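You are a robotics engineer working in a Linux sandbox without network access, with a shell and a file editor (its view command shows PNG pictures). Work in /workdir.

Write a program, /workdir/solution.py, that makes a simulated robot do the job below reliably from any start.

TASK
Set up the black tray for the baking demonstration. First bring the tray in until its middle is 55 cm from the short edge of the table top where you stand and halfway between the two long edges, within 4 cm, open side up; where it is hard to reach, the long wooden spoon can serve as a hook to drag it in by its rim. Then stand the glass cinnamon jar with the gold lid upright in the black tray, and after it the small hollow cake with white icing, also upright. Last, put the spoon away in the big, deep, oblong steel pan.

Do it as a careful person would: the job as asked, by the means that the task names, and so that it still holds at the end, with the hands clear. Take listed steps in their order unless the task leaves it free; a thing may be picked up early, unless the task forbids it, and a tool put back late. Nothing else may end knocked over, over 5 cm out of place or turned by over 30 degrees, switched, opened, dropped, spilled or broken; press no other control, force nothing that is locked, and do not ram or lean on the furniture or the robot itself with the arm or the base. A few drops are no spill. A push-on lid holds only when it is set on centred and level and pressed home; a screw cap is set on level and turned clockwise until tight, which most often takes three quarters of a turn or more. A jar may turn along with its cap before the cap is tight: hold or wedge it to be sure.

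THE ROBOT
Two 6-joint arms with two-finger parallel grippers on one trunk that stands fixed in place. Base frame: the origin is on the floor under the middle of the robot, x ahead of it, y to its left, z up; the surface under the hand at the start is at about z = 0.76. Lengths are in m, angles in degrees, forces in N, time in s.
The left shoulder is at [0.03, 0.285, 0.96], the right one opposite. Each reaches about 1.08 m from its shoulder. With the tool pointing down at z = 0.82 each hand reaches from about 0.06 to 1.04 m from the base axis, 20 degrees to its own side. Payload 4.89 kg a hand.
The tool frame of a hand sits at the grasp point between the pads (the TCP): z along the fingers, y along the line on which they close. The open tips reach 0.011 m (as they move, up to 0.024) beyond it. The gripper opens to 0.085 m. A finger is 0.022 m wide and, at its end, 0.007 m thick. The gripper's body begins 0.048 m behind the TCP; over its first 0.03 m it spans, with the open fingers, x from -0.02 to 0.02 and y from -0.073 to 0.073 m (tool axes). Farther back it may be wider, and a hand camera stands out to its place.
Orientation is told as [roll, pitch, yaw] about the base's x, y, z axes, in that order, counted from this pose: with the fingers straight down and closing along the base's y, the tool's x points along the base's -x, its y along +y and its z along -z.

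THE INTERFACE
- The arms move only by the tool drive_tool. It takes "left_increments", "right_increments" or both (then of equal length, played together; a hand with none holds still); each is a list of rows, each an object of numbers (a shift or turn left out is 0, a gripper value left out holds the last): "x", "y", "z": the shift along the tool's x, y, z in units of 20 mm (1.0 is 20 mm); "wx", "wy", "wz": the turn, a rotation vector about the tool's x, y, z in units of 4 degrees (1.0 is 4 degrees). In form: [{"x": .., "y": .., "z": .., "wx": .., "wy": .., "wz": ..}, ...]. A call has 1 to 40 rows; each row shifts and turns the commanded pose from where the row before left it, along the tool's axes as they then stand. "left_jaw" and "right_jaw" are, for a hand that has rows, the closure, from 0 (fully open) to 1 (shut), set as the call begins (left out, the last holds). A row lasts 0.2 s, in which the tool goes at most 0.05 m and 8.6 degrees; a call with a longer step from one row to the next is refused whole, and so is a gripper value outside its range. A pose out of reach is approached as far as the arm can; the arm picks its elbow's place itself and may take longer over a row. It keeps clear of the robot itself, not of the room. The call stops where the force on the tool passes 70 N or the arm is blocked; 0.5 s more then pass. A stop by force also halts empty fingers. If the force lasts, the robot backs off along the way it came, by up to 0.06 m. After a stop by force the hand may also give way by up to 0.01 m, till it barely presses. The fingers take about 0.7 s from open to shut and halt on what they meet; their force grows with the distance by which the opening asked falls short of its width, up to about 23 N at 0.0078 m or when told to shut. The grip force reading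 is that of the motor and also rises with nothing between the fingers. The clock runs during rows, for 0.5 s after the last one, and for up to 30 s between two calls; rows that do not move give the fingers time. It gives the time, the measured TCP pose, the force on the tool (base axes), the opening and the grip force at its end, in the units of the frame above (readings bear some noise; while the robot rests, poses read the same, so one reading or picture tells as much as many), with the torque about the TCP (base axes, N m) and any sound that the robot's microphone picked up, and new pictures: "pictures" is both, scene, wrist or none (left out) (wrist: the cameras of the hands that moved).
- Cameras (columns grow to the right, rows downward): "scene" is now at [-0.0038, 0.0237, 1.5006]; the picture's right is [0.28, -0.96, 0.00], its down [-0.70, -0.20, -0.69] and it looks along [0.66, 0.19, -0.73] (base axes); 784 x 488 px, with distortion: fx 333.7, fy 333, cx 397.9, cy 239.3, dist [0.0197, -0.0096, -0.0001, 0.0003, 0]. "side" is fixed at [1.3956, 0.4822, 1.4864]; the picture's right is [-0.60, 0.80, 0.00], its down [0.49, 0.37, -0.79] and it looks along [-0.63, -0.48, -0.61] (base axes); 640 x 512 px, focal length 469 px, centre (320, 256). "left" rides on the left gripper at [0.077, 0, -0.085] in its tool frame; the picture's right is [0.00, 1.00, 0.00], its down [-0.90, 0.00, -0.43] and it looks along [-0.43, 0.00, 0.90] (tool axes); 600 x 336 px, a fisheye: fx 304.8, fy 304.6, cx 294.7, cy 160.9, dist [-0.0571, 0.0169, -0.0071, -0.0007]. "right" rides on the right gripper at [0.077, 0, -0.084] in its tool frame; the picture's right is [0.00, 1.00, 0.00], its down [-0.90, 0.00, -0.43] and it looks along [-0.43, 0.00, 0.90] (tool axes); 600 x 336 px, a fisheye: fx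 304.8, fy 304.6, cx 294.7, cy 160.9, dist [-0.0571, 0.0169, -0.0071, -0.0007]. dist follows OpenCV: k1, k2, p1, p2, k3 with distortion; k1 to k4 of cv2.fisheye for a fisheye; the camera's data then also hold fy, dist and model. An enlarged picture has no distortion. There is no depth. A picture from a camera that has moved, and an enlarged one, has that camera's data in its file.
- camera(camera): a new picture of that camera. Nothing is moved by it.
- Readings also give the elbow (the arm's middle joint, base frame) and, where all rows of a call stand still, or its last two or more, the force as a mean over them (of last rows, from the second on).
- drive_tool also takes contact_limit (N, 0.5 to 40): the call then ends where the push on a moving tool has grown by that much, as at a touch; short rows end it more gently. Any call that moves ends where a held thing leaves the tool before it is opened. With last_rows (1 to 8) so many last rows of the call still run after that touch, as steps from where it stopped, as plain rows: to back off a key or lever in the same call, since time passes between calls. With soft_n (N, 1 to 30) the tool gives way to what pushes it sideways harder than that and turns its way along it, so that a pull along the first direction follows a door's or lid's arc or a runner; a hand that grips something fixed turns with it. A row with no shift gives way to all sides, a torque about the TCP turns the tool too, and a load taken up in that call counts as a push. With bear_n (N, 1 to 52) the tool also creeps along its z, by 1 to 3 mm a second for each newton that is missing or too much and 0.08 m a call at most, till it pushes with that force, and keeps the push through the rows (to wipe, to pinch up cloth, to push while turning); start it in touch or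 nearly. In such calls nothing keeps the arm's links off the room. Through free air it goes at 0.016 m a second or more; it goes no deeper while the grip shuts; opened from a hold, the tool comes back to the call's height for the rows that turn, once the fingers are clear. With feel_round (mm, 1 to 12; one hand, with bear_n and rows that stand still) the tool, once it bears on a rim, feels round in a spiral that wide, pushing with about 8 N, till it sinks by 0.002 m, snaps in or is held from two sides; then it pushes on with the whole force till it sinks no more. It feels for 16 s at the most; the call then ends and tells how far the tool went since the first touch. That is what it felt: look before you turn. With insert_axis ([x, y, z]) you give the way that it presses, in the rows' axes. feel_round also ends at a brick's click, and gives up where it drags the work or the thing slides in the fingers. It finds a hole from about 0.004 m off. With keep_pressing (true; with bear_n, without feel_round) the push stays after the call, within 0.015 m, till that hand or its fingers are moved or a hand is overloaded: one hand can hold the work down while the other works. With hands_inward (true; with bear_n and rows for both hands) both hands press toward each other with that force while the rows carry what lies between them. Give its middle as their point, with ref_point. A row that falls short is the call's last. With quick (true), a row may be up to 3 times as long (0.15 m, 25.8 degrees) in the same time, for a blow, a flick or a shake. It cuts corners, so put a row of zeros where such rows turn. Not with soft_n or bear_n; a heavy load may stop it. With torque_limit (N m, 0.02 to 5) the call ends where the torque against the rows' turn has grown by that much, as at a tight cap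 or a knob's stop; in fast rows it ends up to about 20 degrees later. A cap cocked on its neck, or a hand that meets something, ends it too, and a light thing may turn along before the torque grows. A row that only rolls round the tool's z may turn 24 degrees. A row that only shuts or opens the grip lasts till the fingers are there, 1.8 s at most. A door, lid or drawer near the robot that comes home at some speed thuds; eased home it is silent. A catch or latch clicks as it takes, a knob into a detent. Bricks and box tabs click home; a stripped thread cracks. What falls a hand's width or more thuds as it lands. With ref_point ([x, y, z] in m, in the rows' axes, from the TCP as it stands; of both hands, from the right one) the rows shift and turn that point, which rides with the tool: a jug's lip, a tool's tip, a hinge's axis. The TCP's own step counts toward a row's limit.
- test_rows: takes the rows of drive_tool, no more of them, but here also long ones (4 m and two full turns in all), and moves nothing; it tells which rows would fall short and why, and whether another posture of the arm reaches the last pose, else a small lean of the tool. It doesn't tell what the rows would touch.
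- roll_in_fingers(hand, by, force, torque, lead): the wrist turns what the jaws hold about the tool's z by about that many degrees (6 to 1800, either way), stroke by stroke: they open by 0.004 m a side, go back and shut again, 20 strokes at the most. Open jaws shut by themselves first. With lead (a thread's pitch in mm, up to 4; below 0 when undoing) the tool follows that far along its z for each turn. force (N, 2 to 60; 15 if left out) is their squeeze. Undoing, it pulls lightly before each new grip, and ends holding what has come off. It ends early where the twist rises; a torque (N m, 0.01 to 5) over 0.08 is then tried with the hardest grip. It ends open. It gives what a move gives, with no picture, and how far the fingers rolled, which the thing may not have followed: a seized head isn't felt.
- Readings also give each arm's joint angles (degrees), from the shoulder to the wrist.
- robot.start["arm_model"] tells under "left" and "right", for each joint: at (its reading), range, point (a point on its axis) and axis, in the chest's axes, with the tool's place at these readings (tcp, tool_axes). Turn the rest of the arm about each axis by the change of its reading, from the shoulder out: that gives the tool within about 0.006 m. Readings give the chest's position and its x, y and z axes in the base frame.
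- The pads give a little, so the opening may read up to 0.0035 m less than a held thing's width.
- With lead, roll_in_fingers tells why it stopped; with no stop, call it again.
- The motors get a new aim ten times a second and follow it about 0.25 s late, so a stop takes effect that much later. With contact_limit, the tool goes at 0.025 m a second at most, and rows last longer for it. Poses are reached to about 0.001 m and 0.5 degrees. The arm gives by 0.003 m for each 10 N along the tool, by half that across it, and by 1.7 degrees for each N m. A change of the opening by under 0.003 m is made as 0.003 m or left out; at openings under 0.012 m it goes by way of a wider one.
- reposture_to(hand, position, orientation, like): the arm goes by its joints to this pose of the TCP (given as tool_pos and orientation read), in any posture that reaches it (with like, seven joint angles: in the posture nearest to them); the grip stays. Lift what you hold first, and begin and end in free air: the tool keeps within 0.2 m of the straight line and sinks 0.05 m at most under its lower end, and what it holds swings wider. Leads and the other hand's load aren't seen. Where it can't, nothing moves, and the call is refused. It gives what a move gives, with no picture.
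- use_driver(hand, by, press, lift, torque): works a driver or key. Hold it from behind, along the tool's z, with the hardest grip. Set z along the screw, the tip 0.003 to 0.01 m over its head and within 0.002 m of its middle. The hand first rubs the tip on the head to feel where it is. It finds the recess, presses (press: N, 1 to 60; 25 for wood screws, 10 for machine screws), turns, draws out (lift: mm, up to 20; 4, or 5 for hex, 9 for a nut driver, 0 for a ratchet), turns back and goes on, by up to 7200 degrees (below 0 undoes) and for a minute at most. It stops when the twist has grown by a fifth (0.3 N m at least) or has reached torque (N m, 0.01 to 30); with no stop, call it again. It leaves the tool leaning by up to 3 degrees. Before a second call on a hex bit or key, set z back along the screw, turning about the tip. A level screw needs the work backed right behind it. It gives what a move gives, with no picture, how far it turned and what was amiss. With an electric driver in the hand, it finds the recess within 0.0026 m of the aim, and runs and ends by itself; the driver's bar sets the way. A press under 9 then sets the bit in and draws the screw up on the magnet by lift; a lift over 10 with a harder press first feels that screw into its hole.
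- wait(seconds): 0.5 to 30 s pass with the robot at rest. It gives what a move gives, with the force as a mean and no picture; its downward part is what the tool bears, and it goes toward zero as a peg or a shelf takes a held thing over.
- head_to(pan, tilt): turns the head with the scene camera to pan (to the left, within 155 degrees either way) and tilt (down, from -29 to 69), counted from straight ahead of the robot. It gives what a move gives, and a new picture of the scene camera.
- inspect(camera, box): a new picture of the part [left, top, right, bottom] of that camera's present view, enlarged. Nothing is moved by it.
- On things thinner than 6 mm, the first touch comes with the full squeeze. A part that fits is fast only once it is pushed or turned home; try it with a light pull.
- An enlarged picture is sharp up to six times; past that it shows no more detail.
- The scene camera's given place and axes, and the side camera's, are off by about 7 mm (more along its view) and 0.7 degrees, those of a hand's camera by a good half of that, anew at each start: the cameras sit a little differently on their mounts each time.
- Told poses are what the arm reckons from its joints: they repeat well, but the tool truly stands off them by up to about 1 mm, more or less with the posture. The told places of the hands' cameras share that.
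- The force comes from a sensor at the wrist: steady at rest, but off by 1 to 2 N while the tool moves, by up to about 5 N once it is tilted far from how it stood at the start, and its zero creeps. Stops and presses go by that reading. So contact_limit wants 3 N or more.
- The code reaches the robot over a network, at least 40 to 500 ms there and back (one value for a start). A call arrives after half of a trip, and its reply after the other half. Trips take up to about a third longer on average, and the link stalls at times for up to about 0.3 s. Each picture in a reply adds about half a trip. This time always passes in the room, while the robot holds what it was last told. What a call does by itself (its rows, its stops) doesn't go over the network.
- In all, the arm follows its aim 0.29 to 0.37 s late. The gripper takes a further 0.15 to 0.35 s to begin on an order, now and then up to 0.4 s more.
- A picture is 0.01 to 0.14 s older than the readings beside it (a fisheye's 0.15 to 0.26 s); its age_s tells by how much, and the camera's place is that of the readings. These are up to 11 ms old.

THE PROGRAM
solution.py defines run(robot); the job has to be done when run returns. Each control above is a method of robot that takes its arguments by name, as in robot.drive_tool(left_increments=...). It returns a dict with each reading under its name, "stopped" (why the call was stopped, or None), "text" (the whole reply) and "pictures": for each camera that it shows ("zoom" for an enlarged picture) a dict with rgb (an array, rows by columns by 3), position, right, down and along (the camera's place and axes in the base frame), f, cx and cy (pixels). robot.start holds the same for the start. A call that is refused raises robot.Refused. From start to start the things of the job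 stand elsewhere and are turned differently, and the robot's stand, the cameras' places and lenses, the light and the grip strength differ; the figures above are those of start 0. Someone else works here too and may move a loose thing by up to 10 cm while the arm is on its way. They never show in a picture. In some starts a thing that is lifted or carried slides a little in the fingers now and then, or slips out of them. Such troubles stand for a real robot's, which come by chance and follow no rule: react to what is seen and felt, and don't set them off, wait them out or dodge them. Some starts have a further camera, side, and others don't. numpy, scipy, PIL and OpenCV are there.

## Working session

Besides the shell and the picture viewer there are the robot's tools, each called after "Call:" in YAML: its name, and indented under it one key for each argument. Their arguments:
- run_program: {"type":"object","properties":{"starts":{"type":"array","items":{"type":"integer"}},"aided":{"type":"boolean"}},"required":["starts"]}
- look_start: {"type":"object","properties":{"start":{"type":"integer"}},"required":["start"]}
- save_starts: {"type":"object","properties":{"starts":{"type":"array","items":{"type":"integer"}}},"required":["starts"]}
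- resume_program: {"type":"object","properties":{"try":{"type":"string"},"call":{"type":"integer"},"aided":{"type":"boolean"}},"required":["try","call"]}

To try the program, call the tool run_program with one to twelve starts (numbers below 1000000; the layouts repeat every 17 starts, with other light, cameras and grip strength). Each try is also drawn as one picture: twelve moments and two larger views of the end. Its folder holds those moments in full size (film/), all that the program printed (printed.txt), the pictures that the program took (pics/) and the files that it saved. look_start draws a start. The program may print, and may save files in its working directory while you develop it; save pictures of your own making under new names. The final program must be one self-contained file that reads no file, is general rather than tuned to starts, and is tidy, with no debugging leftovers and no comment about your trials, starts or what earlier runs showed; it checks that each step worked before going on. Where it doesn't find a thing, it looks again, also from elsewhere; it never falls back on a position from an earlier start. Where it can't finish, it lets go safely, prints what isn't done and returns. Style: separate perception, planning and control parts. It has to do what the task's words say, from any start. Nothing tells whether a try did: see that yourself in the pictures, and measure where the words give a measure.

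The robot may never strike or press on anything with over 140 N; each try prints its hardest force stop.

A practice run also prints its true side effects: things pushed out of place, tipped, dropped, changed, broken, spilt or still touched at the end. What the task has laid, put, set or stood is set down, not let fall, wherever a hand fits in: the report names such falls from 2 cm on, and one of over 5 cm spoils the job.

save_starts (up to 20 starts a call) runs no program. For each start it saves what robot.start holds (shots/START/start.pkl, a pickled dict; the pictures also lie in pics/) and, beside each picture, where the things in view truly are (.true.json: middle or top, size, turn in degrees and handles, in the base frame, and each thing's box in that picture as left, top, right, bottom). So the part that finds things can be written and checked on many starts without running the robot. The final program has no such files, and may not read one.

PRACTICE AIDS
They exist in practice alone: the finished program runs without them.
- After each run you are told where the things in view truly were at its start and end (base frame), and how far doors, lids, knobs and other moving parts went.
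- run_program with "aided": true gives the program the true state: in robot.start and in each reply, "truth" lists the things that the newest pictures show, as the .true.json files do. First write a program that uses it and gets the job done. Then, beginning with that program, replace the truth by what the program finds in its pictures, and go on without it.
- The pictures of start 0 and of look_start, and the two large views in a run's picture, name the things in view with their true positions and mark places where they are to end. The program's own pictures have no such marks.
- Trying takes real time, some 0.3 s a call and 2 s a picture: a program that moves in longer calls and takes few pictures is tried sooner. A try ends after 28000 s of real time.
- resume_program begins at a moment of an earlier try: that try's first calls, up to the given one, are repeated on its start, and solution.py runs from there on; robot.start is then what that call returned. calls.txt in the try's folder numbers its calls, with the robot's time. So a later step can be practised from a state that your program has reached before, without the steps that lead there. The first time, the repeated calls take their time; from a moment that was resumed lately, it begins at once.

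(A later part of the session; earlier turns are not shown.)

View /tmp/a.png

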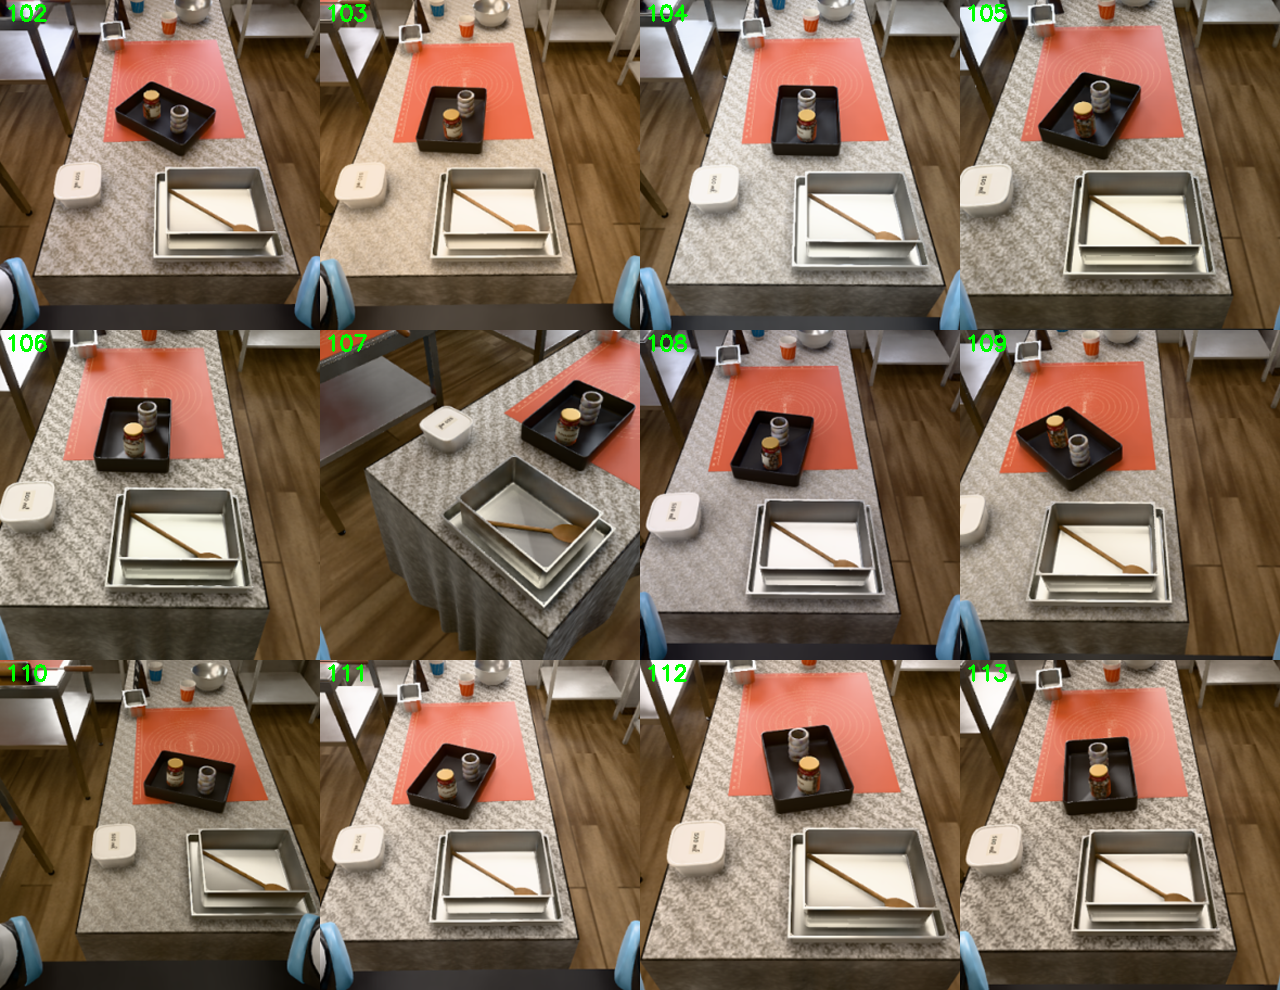

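Call:
run_program:
  starts: [114,115,116,117,118,122,124,126,131,133,139,146]

```text
start 114: the program ran to its end; ended at 327 s after 130 calls; force stops 0; side effects: none; picture: runs/021_start114/film.png
truly, at the start (base frame, m): black tray middle [0.964, -0.058, 0.791], turned 96.0 degrees; skirted table top top [1.195, -0.05, 0.76], turned -180.0 degrees; sealed cinnamon jar middle [0.693, -0.3, 0.807], turned 163.0 degrees; mini iced cake middle [1.099, -0.351, 0.802], turned -20.0 degrees; wooden spoon middle [0.628, 0.1, 0.768], turned -90.0 degrees; deep steel pan middle [0.45, -0.18, 0.814], turned -90.0 degrees; lidded tub lid middle [0.535, 0.2, 0.824], turned -175.0 degrees; lidded tub middle [0.535, 0.2, 0.793], turned -175.0 degrees; steel tray middle [0.45, -0.18, 0.78], turned -90.0 degrees
truly, at the end (base frame, m): black tray middle [0.842, -0.048, 0.791], turned 97.0 degrees; skirted table top top [1.195, -0.05, 0.76], turned -180.0 degrees; sealed cinnamon jar middle [0.835, 0.011, 0.813], turned -114.0 degrees; mini iced cake middle [0.85, -0.108, 0.808], turned 34.0 degrees; wooden spoon middle [0.451, -0.18, 0.776], turned -126.0 degrees; deep steel pan middle [0.45, -0.18, 0.814], turned -90.0 degrees; lidded tub lid middle [0.535, 0.2, 0.824], turned -175.0 degrees
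The tray is in, jar and cake stand in it, and the spoon lies in the pan.

start 115: the program ran to its end; ended at 307 s after 126 calls; force stops 0; side effects: none; picture: runs/021_start115/film.png
truly, at the start (base frame, m): black tray middle [0.871, 0.178, 0.791], turned -86.0 degrees; skirted table top top [1.145, 0.1, 0.76], turned 180.0 degrees; sealed cinnamon jar middle [0.624, -0.126, 0.807], turned 169.0 degrees; mini iced cake middle [0.832, -0.193, 0.802], turned 155.0 degrees; wooden spoon middle [0.578, 0.25, 0.768], turned -90.0 degrees; deep steel pan middle [0.4, -0.03, 0.814], turned -90.0 degrees; lidded tub lid middle [0.485, 0.35, 0.824], turned -175.0 degrees; lidded tub middle [0.485, 0.35, 0.793], turned -175.0 degrees; steel tray middle [0.4, -0.03, 0.78], turned -90.0 degrees
truly, at the end (base frame, m): black tray middle [0.793, 0.098, 0.791], turned -86.0 degrees; skirted table top top [1.145, 0.1, 0.76], turned 180.0 degrees; sealed cinnamon jar middle [0.787, 0.156, 0.813], turned -173.0 degrees; mini iced cake middle [0.797, 0.036, 0.808], turned -175.0 degrees; wooden spoon middle [0.4, -0.03, 0.776], turned -125.0 degrees; deep steel pan middle [0.4, -0.03, 0.814], turned -90.0 degrees; lidded tub lid middle [0.485, 0.35, 0.824], turned -175.0 degrees; lidded tub middle [0.485, 0.35, 0.793], turned -175.0 degrees
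The tray is in, jar and cake stand in it, and the spoon lies in the pan.

start 116: the program ran to its end; ended at 291 s after 134 calls; force stops 0; side effects: none; picture: runs/021_start116/film.png
truly, at the start (base frame, m): black tray middle [1.037, -0.261, 0.791], turned 93.0 degrees; skirted table top top [1.163, -0.456, 0.76], turned 135.0 degrees; sealed cinnamon jar middle [0.576, -0.272, 0.807], turned -47.0 degrees; mini iced cake middle [1.025, -0.593, 0.802], turned -70.0 degrees; wooden spoon middle [0.868, 0.051, 0.768], turned -135.0 degrees; deep steel pan middle [0.544, -0.021, 0.814], turned -135.0 degrees; steel tray middle [0.544, -0.021, 0.78], turned -135.0 degrees
truly, at the end (base frame, m): black tray middle [0.915, -0.207, 0.791], turned 63.0 degrees; skirted table top top [1.163, -0.456, 0.76], turned 135.0 degrees; sealed cinnamon jar middle [0.941, -0.152, 0.813], turned -36.0 degrees; mini iced cake middle [0.886, -0.26, 0.808], turned -9.0 degrees; wooden spoon middle [0.545, -0.022, 0.776], turned -100.0 degrees; deep steel pan middle [0.545, -0.022, 0.814], turned -135.0 degrees
Trouble: the jar isn't where it was. Looking again.
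The tray is in, jar and cake stand in it, and the spoon lies in the pan.

start 117: the program ran to its end; ended at 315 s after 145 calls; force stops 0; side effects: none; picture: runs/021_start117/film.png
truly, at the start (base frame, m): black tray middle [0.865, 0.12, 0.791], turned -178.0 degrees; skirted table top top [1.145, 0.05, 0.76], turned -180.0 degrees; sealed cinnamon jar middle [0.67, -0.223, 0.807], turned 152.0 degrees; mini iced cake middle [0.949, -0.245, 0.803], turned -115.0 degrees; wooden spoon middle [0.578, 0.2, 0.768], turned -90.0 degrees; deep steel pan middle [0.4, -0.08, 0.814], turned -90.0 degrees; lidded tub lid middle [0.485, 0.3, 0.824], turned -175.0 degrees; lidded tub middle [0.485, 0.3, 0.793], turned -175.0 degrees; steel tray middle [0.4, -0.08, 0.78], turned -90.0 degrees
truly, at the end (base frame, m): black tray middle [0.792, 0.048, 0.791], turned -178.0 degrees; skirted table top top [1.145, 0.05, 0.76], turned -180.0 degrees; sealed cinnamon jar middle [0.731, 0.045, 0.813], turned -162.0 degrees; mini iced cake middle [0.852, 0.05, 0.808], turned -65.0 degrees; wooden spoon middle [0.402, -0.079, 0.776], turned -126.0 degrees; deep steel pan middle [0.4, -0.08, 0.814], turned -90.0 degrees; lidded tub lid middle [0.485, 0.3, 0.824], turned -175.0 degrees; lidded tub middle [0.485, 0.3, 0.793], turned -175.0 degrees
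Trouble: the jar slipped out of the fingers. Looking again.
The tray is in, jar and cake stand in it, and the spoon lies in the pan.

start 118: the program ran to its end; ended at 304 s after 127 calls; force stops 0; side effects: none; picture: runs/021_start118/film.png
truly, at the start (base frame, m): black tray middle [0.989, 0.09, 0.791], turned 93.0 degrees; skirted table top top [1.145, 0.0, 0.76], turned 180.0 degrees; sealed cinnamon jar middle [0.596, -0.275, 0.807], turned 29.0 degrees; mini iced cake middle [0.926, -0.228, 0.802], turned -36.0 degrees; wooden spoon middle [0.578, 0.15, 0.768], turned -90.0 degrees; deep steel pan middle [0.4, -0.13, 0.814], turned -90.0 degrees; lidded tub lid middle [0.485, 0.25, 0.824], turned -175.0 degrees; lidded tub middle [0.485, 0.25, 0.793], turned -175.0 degrees; steel tray middle [0.4, -0.13, 0.78], turned -90.0 degrees
truly, at the end (base frame, m): black tray middle [0.792, 0.0, 0.791], turned 93.0 degrees; skirted table top top [1.145, 0.0, 0.76], turned 180.0 degrees; sealed cinnamon jar middle [0.788, 0.06, 0.813], turned 33.0 degrees; mini iced cake middle [0.793, -0.061, 0.808], turned -3.0 degrees; wooden spoon middle [0.399, -0.129, 0.776], turned -125.0 degrees; deep steel pan middle [0.399, -0.131, 0.814], turned -90.0 degrees; lidded tub lid middle [0.485, 0.25, 0.824], turned -175.0 degrees; lidded tub middle [0.485, 0.25, 0.793], turned -175.0 degrees
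The tray is in, jar and cake stand in it, and the spoon lies in the pan.

start 122: the program ran to its end; ended at 304 s after 146 calls; force stops 0; side effects: none; picture: runs/021_start122/film.png
truly, at the start (base frame, m): black tray middle [0.958, 0.094, 0.791], turned 159.0 degrees; skirted table top top [1.145, 0.1, 0.76], turned -180.0 degrees; sealed cinnamon jar middle [0.653, -0.152, 0.807], turned 45.0 degrees; mini iced cake middle [1.109, -0.181, 0.802], turned -69.0 degrees; wooden spoon middle [0.578, 0.25, 0.768], turned -90.0 degrees; deep steel pan middle [0.4, -0.03, 0.814], turned -90.0 degrees; lidded tub lid middle [0.485, 0.35, 0.824], turned -175.0 degrees; lidded tub middle [0.485, 0.35, 0.793], turned -175.0 degrees; steel tray middle [0.4, -0.03, 0.78], turned -90.0 degrees
truly, at the end (base frame, m): black tray middle [0.791, 0.102, 0.791], turned 158.0 degrees; skirted table top top [1.145, 0.1, 0.76], turned -180.0 degrees; sealed cinnamon jar middle [0.733, 0.123, 0.813], turned 69.0 degrees; mini iced cake middle [0.846, 0.079, 0.808], turned -32.0 degrees; wooden spoon middle [0.399, -0.029, 0.776], turned -125.0 degrees; deep steel pan middle [0.4, -0.03, 0.814], turned -90.0 degrees; lidded tub lid middle [0.485, 0.35, 0.824], turned -175.0 degrees; lidded tub middle [0.485, 0.35, 0.793], turned -175.0 degrees
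Trouble: the spoon slipped out of the fingers. Looking again.
The tray is in, jar and cake stand in it, and the spoon lies in the pan.

start 124: the program ran to its end; ended at 336 s after 129 calls; force stops 0; side effects: none; picture: runs/021_start124/film.png
truly, at the start (base frame, m): black tray middle [0.996, -0.38, 0.791], turned -26.0 degrees; skirted table top top [1.092, -0.527, 0.76], turned 135.0 degrees; sealed cinnamon jar middle [0.542, -0.367, 0.807], turned -116.0 degrees; mini iced cake middle [0.924, -0.746, 0.802], turned -91.0 degrees; wooden spoon middle [0.797, -0.02, 0.768], turned -135.0 degrees; deep steel pan middle [0.474, -0.092, 0.814], turned -135.0 degrees; steel tray middle [0.474, -0.092, 0.78], turned -135.0 degrees
truly, at the end (base frame, m): black tray middle [0.844, -0.276, 0.791], turned -41.0 degrees; skirted table top top [1.092, -0.527, 0.76], turned 135.0 degrees; sealed cinnamon jar middle [0.798, -0.234, 0.813], turned -97.0 degrees; mini iced cake middle [0.888, -0.315, 0.808], turned -58.0 degrees; wooden spoon middle [0.47, -0.091, 0.776], turned -100.0 degrees; deep steel pan middle [0.474, -0.092, 0.814], turned -135.0 degrees
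The tray is in, jar and cake stand in it, and the spoon lies in the pan.

start 126: the program ran to its end; ended at 308 s after 125 calls; force stops 0; side effects: none; picture: runs/021_start126/film.png
truly, at the start (base frame, m): black tray middle [1.086, 0.218, 0.791], turned 44.0 degrees; skirted table top top [1.145, 0.2, 0.76], turned -180.0 degrees; sealed cinnamon jar middle [0.645, -0.086, 0.807], turned 43.0 degrees; mini iced cake middle [1.023, -0.079, 0.802], turned -40.0 degrees; wooden spoon middle [0.578, 0.35, 0.768], turned -90.0 degrees; deep steel pan middle [0.4, 0.07, 0.814], turned -90.0 degrees; lidded tub lid middle [0.485, 0.45, 0.824], turned -175.0 degrees; lidded tub middle [0.485, 0.45, 0.793], turned -175.0 degrees
truly, at the end (base frame, m): black tray middle [0.793, 0.203, 0.791], turned 44.0 degrees; skirted table top top [1.145, 0.2, 0.76], turned -180.0 degrees; sealed cinnamon jar middle [0.835, 0.246, 0.813], turned 88.0 degrees; mini iced cake middle [0.749, 0.161, 0.808], turned -4.0 degrees; wooden spoon middle [0.4, 0.072, 0.776], turned -125.0 degrees; deep steel pan middle [0.4, 0.07, 0.814], turned -90.0 degrees; lidded tub lid middle [0.485, 0.45, 0.824], turned -175.0 degrees; lidded tub middle [0.485, 0.45, 0.793], turned -175.0 degrees
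The tray is in, jar and cake stand in it, and the spoon lies in the pan.

start 131: the program ran to its end; ended at 275 s after 123 calls; force stops 0; side effects: none; picture: runs/021_start131/film.png
truly, at the start (base frame, m): black tray middle [0.964, -0.058, 0.791], turned 96.0 degrees; skirted table top top [1.195, -0.05, 0.76], turned 180.0 degrees; sealed cinnamon jar middle [0.693, -0.3, 0.807], turned 163.0 degrees; mini iced cake middle [1.099, -0.351, 0.802], turned -20.0 degrees; wooden spoon middle [0.628, 0.1, 0.768], turned -90.0 degrees; deep steel pan middle [0.45, -0.18, 0.814], turned -90.0 degrees; lidded tub lid middle [0.535, 0.2, 0.824], turned -175.0 degrees; lidded tub middle [0.535, 0.2, 0.793], turned -175.0 degrees; steel tray middle [0.45, -0.18, 0.78], turned -90.0 degrees
truly, at the end (base frame, m): black tray middle [0.843, -0.049, 0.791], turned 96.0 degrees; skirted table top top [1.195, -0.05, 0.76], turned 180.0 degrees; sealed cinnamon jar middle [0.834, 0.01, 0.813], turned -131.0 degrees; mini iced cake middle [0.849, -0.11, 0.808], turned 31.0 degrees; wooden spoon middle [0.45, -0.18, 0.776], turned -125.0 degrees; deep steel pan middle [0.45, -0.18, 0.814], turned -90.0 degrees; lidded tub lid middle [0.535, 0.2, 0.824], turned -175.0 degrees
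The tray is in, jar and cake stand in it, and the spoon lies in the pan.

start 133: the program ran to its end; ended at 294 s after 125 calls; force stops 0; side effects: none; picture: runs/021_start133/film.png
truly, at the start (base frame, m): black tray middle [1.037, -0.261, 0.791], turned 93.0 degrees; skirted table top top [1.163, -0.456, 0.76], turned 135.0 degrees; sealed cinnamon jar middle [0.576, -0.272, 0.807], turned -47.0 degrees; mini iced cake middle [1.025, -0.593, 0.802], turned -70.0 degrees; wooden spoon middle [0.868, 0.051, 0.768], turned -135.0 degrees; deep steel pan middle [0.544, -0.021, 0.814], turned -135.0 degrees; steel tray middle [0.544, -0.021, 0.78], turned -135.0 degrees
truly, at the end (base frame, m): black tray middle [0.915, -0.205, 0.791], turned 63.0 degrees; skirted table top top [1.163, -0.456, 0.76], turned 135.0 degrees; sealed cinnamon jar middle [0.941, -0.152, 0.813], turned -28.0 degrees; mini iced cake middle [0.886, -0.258, 0.808], turned -8.0 degrees; wooden spoon middle [0.544, -0.022, 0.776], turned -99.0 degrees; deep steel pan middle [0.546, -0.022, 0.814], turned -135.0 degrees
The tray is in, jar and cake stand in it, and the spoon lies in the pan.

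start 139: the program ran to its end; ended at 307 s after 143 calls; force stops 0; side effects: none; picture: runs/021_start139/film.png
truly, at the start (base frame, m): black tray middle [0.958, 0.094, 0.791], turned 159.0 degrees; skirted table top top [1.145, 0.1, 0.76], turned 180.0 degrees; sealed cinnamon jar middle [0.653, -0.152, 0.807], turned 45.0 degrees; mini iced cake middle [1.109, -0.181, 0.802], turned -69.0 degrees; wooden spoon middle [0.578, 0.25, 0.768], turned -90.0 degrees; deep steel pan middle [0.4, -0.03, 0.814], turned -90.0 degrees; lidded tub lid middle [0.485, 0.35, 0.824], turned -175.0 degrees; lidded tub middle [0.485, 0.35, 0.793], turned -175.0 degrees
truly, at the end (base frame, m): black tray middle [0.794, 0.099, 0.791], turned 158.0 degrees; skirted table top top [1.145, 0.1, 0.76], turned 180.0 degrees; sealed cinnamon jar middle [0.736, 0.121, 0.813], turned 70.0 degrees; mini iced cake middle [0.848, 0.076, 0.808], turned -35.0 degrees; wooden spoon middle [0.4, -0.03, 0.776], turned -125.0 degrees; deep steel pan middle [0.4, -0.03, 0.814], turned -90.0 degrees; lidded tub lid middle [0.485, 0.35, 0.824], turned -175.0 degrees; lidded tub middle [0.485, 0.35, 0.793], turned -175.0 degrees
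Trouble: the jar slid in the fingers or met something. Looking again.
The tray is in, jar and cake stand in it, and the spoon lies in the pan.

start 146: the program ran to its end; ended at 284 s after 128 calls; force stops 0; side effects: none; picture: runs/021_start146/film.png
truly, at the start (base frame, m): black tray middle [0.996, 0.02, 0.791], turned -169.0 degrees; skirted table top top [1.145, 0.0, 0.76], turned -180.0 degrees; sealed cinnamon jar middle [0.8, -0.237, 0.809], turned 163.0 degrees; mini iced cake middle [1.068, -0.288, 0.802], turned -59.0 degrees; wooden spoon middle [0.578, 0.15, 0.768], turned -90.0 degrees; deep steel pan middle [0.4, -0.13, 0.814], turned -90.0 degrees; lidded tub lid middle [0.485, 0.25, 0.824], turned -175.0 degrees; lidded tub middle [0.485, 0.25, 0.793], turned -175.0 degrees; steel tray middle [0.4, -0.13, 0.78], turned -90.0 degrees
truly, at the end (base frame, m): black tray middle [0.792, -0.001, 0.791], turned -169.0 degrees; skirted table top top [1.145, 0.0, 0.76], turned -180.0 degrees; sealed cinnamon jar middle [0.729, -0.015, 0.813], turned -172.0 degrees; mini iced cake middle [0.87, 0.013, 0.808], turned -23.0 degrees; wooden spoon middle [0.4, -0.129, 0.776], turned -125.0 degrees; deep steel pan middle [0.4, -0.13, 0.814], turned -90.0 degrees; lidded tub lid middle [0.485, 0.25, 0.824], turned -175.0 degrees; lidded tub middle [0.485, 0.25, 0.793], turned -175.0 degrees
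The tray is in, jar and cake stand in it, and the spoon lies in the pan.
```

```bash
cd /workdir/runs && head -c 600 021_start139/calls.txt; echo; for d in 020_start109 021_start139; do echo == $d; grep -n -i "stop" $d/calls.txt | cut -c1-260 | head -12; done
```

```text
1 2.4 s drive_tool
2 4.6 s drive_tool
3 5.7 s head_to
4 10.6 s drive_tool
5 11.5 s drive_tool
6 14.5 s drive_tool
7 15.4 s drive_tool
8 17.7 s drive_tool
9 18.6 s drive_tool
10 21.6 s drive_tool
11 22.5 s drive_tool
12 26.2 s drive_tool
13 30.9 s drive_tool
14 31.8 s drive_tool
15 34.9 s drive_tool
16 35.8 s drive_tool
17 38.0 s drive_tool
18 38.9 s drive_tool
19 42.0 s drive_tool
20 42.9 s drive_tool
21 48.3 s drive_tool
22 50.4 s drive_tool
23 51.3 s drive_tool
24 54.8 s drive_tool
25 55.7 s drive_tool
26 60.3 s drive_tool
27 61.2 s drive_tool
28 64.8 s drive_tool
29 68.1 s drive_tool
30 69.
== 020_start109
== 021_start139
```

Call:
run_program:
  starts: [50211,73418,120957,238846,301775,412309,555120,618733,707071,834562,901238,987654]

```text
start 50211: the program ran to its end; ended at 297 s after 125 calls; force stops 0; side effects: none; picture: runs/022_start50211/film.png
truly, at the start (base frame, m): black tray middle [0.996, 0.02, 0.791], turned -169.0 degrees; skirted table top top [1.145, 0.0, 0.76], turned -180.0 degrees; sealed cinnamon jar middle [0.8, -0.237, 0.809], turned 163.0 degrees; mini iced cake middle [1.068, -0.288, 0.802], turned -59.0 degrees; wooden spoon middle [0.578, 0.15, 0.768], turned -90.0 degrees; deep steel pan middle [0.4, -0.13, 0.814], turned -90.0 degrees; lidded tub lid middle [0.485, 0.25, 0.824], turned -175.0 degrees; lidded tub middle [0.485, 0.25, 0.793], turned -175.0 degrees; steel tray middle [0.4, -0.13, 0.78], turned -90.0 degrees
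truly, at the end (base frame, m): black tray middle [0.792, 0.001, 0.791], turned -169.0 degrees; skirted table top top [1.145, 0.0, 0.76], turned -180.0 degrees; sealed cinnamon jar middle [0.732, -0.013, 0.813], turned 174.0 degrees; mini iced cake middle [0.853, 0.012, 0.808], turned -5.0 degrees; wooden spoon middle [0.401, -0.13, 0.776], turned -125.0 degrees; deep steel pan middle [0.4, -0.13, 0.814], turned -90.0 degrees; lidded tub lid middle [0.485, 0.25, 0.824], turned -175.0 degrees; lidded tub middle [0.485, 0.25, 0.793], turned -175.0 degrees
The tray is in, jar and cake stand in it, and the spoon lies in the pan.

start 73418: the program ran to its end; ended at 270 s after 123 calls; force stops 0; side effects: none; picture: runs/022_start73418/film.png
truly, at the start (base frame, m): black tray middle [0.964, -0.058, 0.791], turned 96.0 degrees; skirted table top top [1.195, -0.05, 0.76], turned 180.0 degrees; sealed cinnamon jar middle [0.693, -0.3, 0.807], turned 163.0 degrees; mini iced cake middle [1.099, -0.351, 0.802], turned -20.0 degrees; wooden spoon middle [0.628, 0.1, 0.768], turned -90.0 degrees; deep steel pan middle [0.45, -0.18, 0.814], turned -90.0 degrees; lidded tub lid middle [0.535, 0.2, 0.824], turned -175.0 degrees; lidded tub middle [0.535, 0.2, 0.793], turned -175.0 degrees
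truly, at the end (base frame, m): black tray middle [0.843, -0.049, 0.791], turned 96.0 degrees; skirted table top top [1.195, -0.05, 0.76], turned 180.0 degrees; sealed cinnamon jar middle [0.834, 0.012, 0.813], turned -130.0 degrees; mini iced cake middle [0.847, -0.108, 0.808], turned 32.0 degrees; wooden spoon middle [0.449, -0.179, 0.776], turned -125.0 degrees; deep steel pan middle [0.449, -0.18, 0.814], turned -90.0 degrees; lidded tub lid middle [0.535, 0.2, 0.824], turned -175.0 degrees
The tray is in, jar and cake stand in it, and the spoon lies in the pan.

start 120957: the program ran to its end; ended at 326 s after 129 calls; force stops 0; side effects: none; picture: runs/022_start120957/film.png
truly, at the start (base frame, m): black tray middle [0.95, 0.09, 0.791], turned 179.0 degrees; skirted table top top [1.145, 0.0, 0.76], turned 180.0 degrees; sealed cinnamon jar middle [0.702, -0.248, 0.808], turned -179.0 degrees; mini iced cake middle [0.97, -0.23, 0.802], turned -180.0 degrees; wooden spoon middle [0.578, 0.15, 0.768], turned -90.0 degrees; deep steel pan middle [0.4, -0.13, 0.814], turned -90.0 degrees; lidded tub lid middle [0.485, 0.25, 0.824], turned -175.0 degrees; lidded tub middle [0.485, 0.25, 0.793], turned -175.0 degrees
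truly, at the end (base frame, m): black tray middle [0.793, -0.002, 0.791], turned 179.0 degrees; skirted table top top [1.145, 0.0, 0.76], turned 180.0 degrees; sealed cinnamon jar middle [0.734, -0.001, 0.813], turned -179.0 degrees; mini iced cake middle [0.855, 0.0, 0.808], turned -135.0 degrees; wooden spoon middle [0.4, -0.129, 0.776], turned -125.0 degrees; deep steel pan middle [0.4, -0.13, 0.814], turned -90.0 degrees; lidded tub lid middle [0.485, 0.25, 0.824], turned -175.0 degrees; lidded tub middle [0.485, 0.25, 0.793], turned -175.0 degrees
The tray is in, jar and cake stand in it, and the spoon lies in the pan.

start 238846: the program ran to its end; ended at 287 s after 125 calls; force stops 0; side effects: none; picture: runs/022_start238846/film.png
truly, at the start (base frame, m): black tray middle [0.871, 0.178, 0.791], turned -86.0 degrees; skirted table top top [1.145, 0.1, 0.76], turned 180.0 degrees; sealed cinnamon jar middle [0.624, -0.126, 0.807], turned 169.0 degrees; mini iced cake middle [0.832, -0.193, 0.802], turned 155.0 degrees; wooden spoon middle [0.578, 0.25, 0.768], turned -90.0 degrees; deep steel pan middle [0.4, -0.03, 0.814], turned -90.0 degrees; lidded tub lid middle [0.485, 0.35, 0.824], turned -175.0 degrees; lidded tub middle [0.485, 0.35, 0.793], turned -175.0 degrees
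truly, at the end (base frame, m): black tray middle [0.793, 0.1, 0.791], turned -86.0 degrees; skirted table top top [1.145, 0.1, 0.76], turned 180.0 degrees; sealed cinnamon jar middle [0.787, 0.159, 0.813], turned 173.0 degrees; mini iced cake middle [0.797, 0.041, 0.808], turned -175.0 degrees; wooden spoon middle [0.4, -0.028, 0.776], turned -125.0 degrees; deep steel pan middle [0.4, -0.03, 0.814], turned -90.0 degrees; lidded tub lid middle [0.485, 0.35, 0.824], turned -175.0 degrees; lidded tub middle [0.485, 0.35, 0.793], turned -175.0 degrees
The tray is in, jar and cake stand in it, and the spoon lies in the pan.

start 301775: the program ran to its end; ended at 326 s after 123 calls; force stops 0; side effects: none; picture: runs/022_start301775/film.png
truly, at the start (base frame, m): black tray middle [1.013, -0.03, 0.791], turned -109.0 degrees; skirted table top top [1.145, -0.1, 0.76], turned -180.0 degrees; sealed cinnamon jar middle [0.66, -0.344, 0.807], turned -95.0 degrees; mini iced cake middle [1.015, -0.373, 0.802], turned -29.0 degrees; wooden spoon middle [0.578, 0.05, 0.768], turned -90.0 degrees; deep steel pan middle [0.4, -0.23, 0.814], turned -90.0 degrees; lidded tub lid middle [0.485, 0.15, 0.824], turned -175.0 degrees; lidded tub middle [0.485, 0.15, 0.793], turned -175.0 degrees
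truly, at the end (base frame, m): black tray middle [0.794, -0.096, 0.791], turned -108.0 degrees; skirted table top top [1.145, -0.1, 0.76], turned -180.0 degrees; sealed cinnamon jar middle [0.811, -0.04, 0.813], turned -84.0 degrees; mini iced cake middle [0.773, -0.155, 0.808], turned 24.0 degrees; wooden spoon middle [0.4, -0.23, 0.776], turned -125.0 degrees; deep steel pan middle [0.4, -0.23, 0.814], turned -90.0 degrees
The tray is in, jar and cake stand in it, and the spoon lies in the pan.

start 412309: the program ran to its end; ended at 259 s after 125 calls; force stops 0; side effects: none; picture: runs/022_start412309/film.png
truly, at the start (base frame, m): black tray middle [1.013, -0.03, 0.791], turned -109.0 degrees; skirted table top top [1.145, -0.1, 0.76], turned 180.0 degrees; sealed cinnamon jar middle [0.66, -0.344, 0.807], turned -95.0 degrees; mini iced cake middle [1.015, -0.373, 0.802], turned -29.0 degrees; wooden spoon middle [0.578, 0.05, 0.768], turned -90.0 degrees; deep steel pan middle [0.4, -0.23, 0.814], turned -90.0 degrees; lidded tub lid middle [0.485, 0.15, 0.824], turned -175.0 degrees; lidded tub middle [0.485, 0.15, 0.793], turned -175.0 degrees
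truly, at the end (base frame, m): black tray middle [0.797, -0.099, 0.791], turned -109.0 degrees; skirted table top top [1.145, -0.1, 0.76], turned 180.0 degrees; sealed cinnamon jar middle [0.813, -0.041, 0.813], turned -83.0 degrees; mini iced cake middle [0.775, -0.156, 0.808], turned 21.0 degrees; wooden spoon middle [0.399, -0.228, 0.776], turned -125.0 degrees; deep steel pan middle [0.4, -0.23, 0.814], turned -90.0 degrees
The tray is in, jar and cake stand in it, and the spoon lies in the pan.

start 555120: the program ran to its end; ended at 294 s after 131 calls; force stops 0; side effects: none; picture: runs/022_start555120/film.png
truly, at the start (base frame, m): black tray middle [0.95, 0.09, 0.791], turned 179.0 degrees; skirted table top top [1.145, 0.0, 0.76], turned 180.0 degrees; sealed cinnamon jar middle [0.702, -0.248, 0.808], turned -179.0 degrees; mini iced cake middle [0.97, -0.23, 0.802], turned -180.0 degrees; wooden spoon middle [0.578, 0.15, 0.768], turned -90.0 degrees; deep steel pan middle [0.4, -0.13, 0.814], turned -90.0 degrees; lidded tub lid middle [0.485, 0.25, 0.824], turned -175.0 degrees; lidded tub middle [0.485, 0.25, 0.793], turned -175.0 degrees; steel tray middle [0.4, -0.13, 0.78], turned -90.0 degrees
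truly, at the end (base frame, m): black tray middle [0.792, -0.003, 0.791], turned 180.0 degrees; skirted table top top [1.145, 0.0, 0.76], turned 180.0 degrees; sealed cinnamon jar middle [0.731, -0.003, 0.813], turned -164.0 degrees; mini iced cake middle [0.85, -0.004, 0.808], turned -135.0 degrees; wooden spoon middle [0.399, -0.129, 0.776], turned -125.0 degrees; deep steel pan middle [0.4, -0.13, 0.814], turned -90.0 degrees; lidded tub lid middle [0.485, 0.25, 0.824], turned -175.0 degrees; lidded tub middle [0.485, 0.25, 0.793], turned -175.0 degrees
The tray is in, jar and cake stand in it, and the spoon lies in the pan.

start 618733: the program ran to its end; ended at 286 s after 126 calls; force stops 0; side effects: none; picture: runs/022_start618733/film.png
truly, at the start (base frame, m): black tray middle [1.029, 0.128, 0.791], turned -4.0 degrees; skirted table top top [1.145, 0.1, 0.76], turned 180.0 degrees; sealed cinnamon jar middle [0.658, -0.14, 0.807], turned -50.0 degrees; mini iced cake middle [1.065, -0.177, 0.802], turned -143.0 degrees; wooden spoon middle [0.578, 0.25, 0.768], turned -90.0 degrees; deep steel pan middle [0.4, -0.03, 0.814], turned -90.0 degrees; lidded tub lid middle [0.485, 0.35, 0.824], turned -175.0 degrees; lidded tub middle [0.485, 0.35, 0.793], turned -175.0 degrees
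truly, at the end (base frame, m): black tray middle [0.793, 0.102, 0.791], turned -4.0 degrees; skirted table top top [1.145, 0.1, 0.76], turned 180.0 degrees; sealed cinnamon jar middle [0.734, 0.107, 0.813], turned -25.0 degrees; mini iced cake middle [0.848, 0.061, 0.808], turned -106.0 degrees; wooden spoon middle [0.399, -0.028, 0.776], turned -126.0 degrees; deep steel pan middle [0.399, -0.03, 0.814], turned -90.0 degrees; lidded tub lid middle [0.485, 0.35, 0.824], turned -175.0 degrees; lidded tub middle [0.485, 0.35, 0.793], turned -175.0 degrees
The tray is in, jar and cake stand in it, and the spoon lies in the pan.

start 707071: the program ran to its end; ended at 290 s after 126 calls; force stops 0; side effects: none; picture: runs/022_start707071/film.png
truly, at the start (base frame, m): black tray middle [1.086, 0.218, 0.791], turned 44.0 degrees; skirted table top top [1.145, 0.2, 0.76], turned -180.0 degrees; sealed cinnamon jar middle [0.645, -0.086, 0.807], turned 43.0 degrees; mini iced cake middle [1.023, -0.079, 0.802], turned -40.0 degrees; wooden spoon middle [0.578, 0.35, 0.768], turned -90.0 degrees; deep steel pan middle [0.4, 0.07, 0.814], turned -90.0 degrees; lidded tub lid middle [0.485, 0.45, 0.824], turned -175.0 degrees; lidded tub middle [0.485, 0.45, 0.793], turned -175.0 degrees; steel tray middle [0.4, 0.07, 0.78], turned -90.0 degrees
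truly, at the end (base frame, m): black tray middle [0.794, 0.2, 0.791], turned 44.0 degrees; skirted table top top [1.145, 0.2, 0.76], turned -180.0 degrees; sealed cinnamon jar middle [0.837, 0.241, 0.813], turned 86.0 degrees; mini iced cake middle [0.75, 0.158, 0.808], turned -9.0 degrees; wooden spoon middle [0.399, 0.071, 0.776], turned -126.0 degrees; deep steel pan middle [0.399, 0.07, 0.814], turned -90.0 degrees; lidded tub lid middle [0.485, 0.45, 0.824], turned -175.0 degrees; lidded tub middle [0.485, 0.45, 0.793], turned -175.0 degrees
The tray is in, jar and cake stand in it, and the spoon lies in the pan.

start 834562: the program ran to its end; ended at 275 s after 125 calls; force stops 0; side effects: none; picture: runs/022_start834562/film.png
truly, at the start (base frame, m): black tray middle [0.865, 0.119, 0.791], turned -178.0 degrees; skirted table top top [1.145, 0.05, 0.76], turned 180.0 degrees; sealed cinnamon jar middle [0.67, -0.223, 0.807], turned 152.0 degrees; mini iced cake middle [0.949, -0.245, 0.803], turned -115.0 degrees; wooden spoon middle [0.578, 0.2, 0.768], turned -90.0 degrees; deep steel pan middle [0.4, -0.08, 0.814], turned -90.0 degrees; lidded tub lid middle [0.485, 0.3, 0.824], turned -175.0 degrees; lidded tub middle [0.485, 0.3, 0.793], turned -175.0 degrees; steel tray middle [0.4, -0.08, 0.78], turned -90.0 degrees
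truly, at the end (base frame, m): black tray middle [0.794, 0.048, 0.791], turned -178.0 degrees; skirted table top top [1.145, 0.05, 0.76], turned 180.0 degrees; sealed cinnamon jar middle [0.734, 0.045, 0.813], turned -160.0 degrees; mini iced cake middle [0.853, 0.049, 0.808], turned -63.0 degrees; wooden spoon middle [0.4, -0.079, 0.776], turned -125.0 degrees; deep steel pan middle [0.4, -0.08, 0.814], turned -90.0 degrees; lidded tub lid middle [0.485, 0.3, 0.824], turned -175.0 degrees; lidded tub middle [0.485, 0.3, 0.793], turned -175.0 degrees
The tray is in, jar and cake stand in it, and the spoon lies in the pan.

start 901238: the program ran to its end; ended at 285 s after 126 calls; force stops 0; side effects: none; picture: runs/022_start901238/film.png
truly, at the start (base frame, m): black tray middle [1.016, -0.014, 0.791], turned -156.0 degrees; skirted table top top [1.145, 0.0, 0.76], turned 180.0 degrees; sealed cinnamon jar middle [0.705, -0.294, 0.808], turned -38.0 degrees; mini iced cake middle [0.93, -0.294, 0.802], turned -152.0 degrees; wooden spoon middle [0.578, 0.15, 0.768], turned -90.0 degrees; deep steel pan middle [0.4, -0.13, 0.814], turned -90.0 degrees; lidded tub lid middle [0.485, 0.25, 0.824], turned -175.0 degrees; steel tray middle [0.4, -0.13, 0.78], turned -90.0 degrees; lidded tub middle [0.485, 0.25, 0.793], turned -175.0 degrees
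truly, at the end (base frame, m): black tray middle [0.795, 0.0, 0.791], turned -126.0 degrees; skirted table top top [1.145, 0.0, 0.76], turned 180.0 degrees; sealed cinnamon jar middle [0.829, 0.049, 0.813], turned 1.0 degrees; mini iced cake middle [0.755, -0.05, 0.808], turned -153.0 degrees; wooden spoon middle [0.4, -0.13, 0.776], turned -125.0 degrees; deep steel pan middle [0.4, -0.13, 0.814], turned -90.0 degrees; lidded tub lid middle [0.485, 0.25, 0.824], turned -175.0 degrees; lidded tub middle [0.485, 0.25, 0.793], turned -175.0 degrees
The tray is in, jar and cake stand in it, and the spoon lies in the pan.

start 987654: the program ran to its end; ended at 294 s after 128 calls; force stops 0; side effects: none; picture: runs/022_start987654/film.png
truly, at the start (base frame, m): black tray middle [0.996, -0.38, 0.791], turned -26.0 degrees; skirted table top top [1.092, -0.527, 0.76], turned 135.0 degrees; sealed cinnamon jar middle [0.542, -0.367, 0.807], turned -116.0 degrees; mini iced cake middle [0.924, -0.746, 0.802], turned -91.0 degrees; wooden spoon middle [0.797, -0.02, 0.768], turned -135.0 degrees; deep steel pan middle [0.474, -0.092, 0.814], turned -135.0 degrees; steel tray middle [0.474, -0.092, 0.78], turned -135.0 degrees
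truly, at the end (base frame, m): black tray middle [0.843, -0.276, 0.791], turned -41.0 degrees; skirted table top top [1.092, -0.527, 0.76], turned 135.0 degrees; sealed cinnamon jar middle [0.799, -0.237, 0.813], turned -111.0 degrees; mini iced cake middle [0.889, -0.316, 0.808], turned -59.0 degrees; wooden spoon middle [0.473, -0.091, 0.776], turned -99.0 degrees; deep steel pan middle [0.474, -0.092, 0.814], turned -135.0 degrees
The tray is in, jar and cake stand in it, and the spoon lies in the pan.
```

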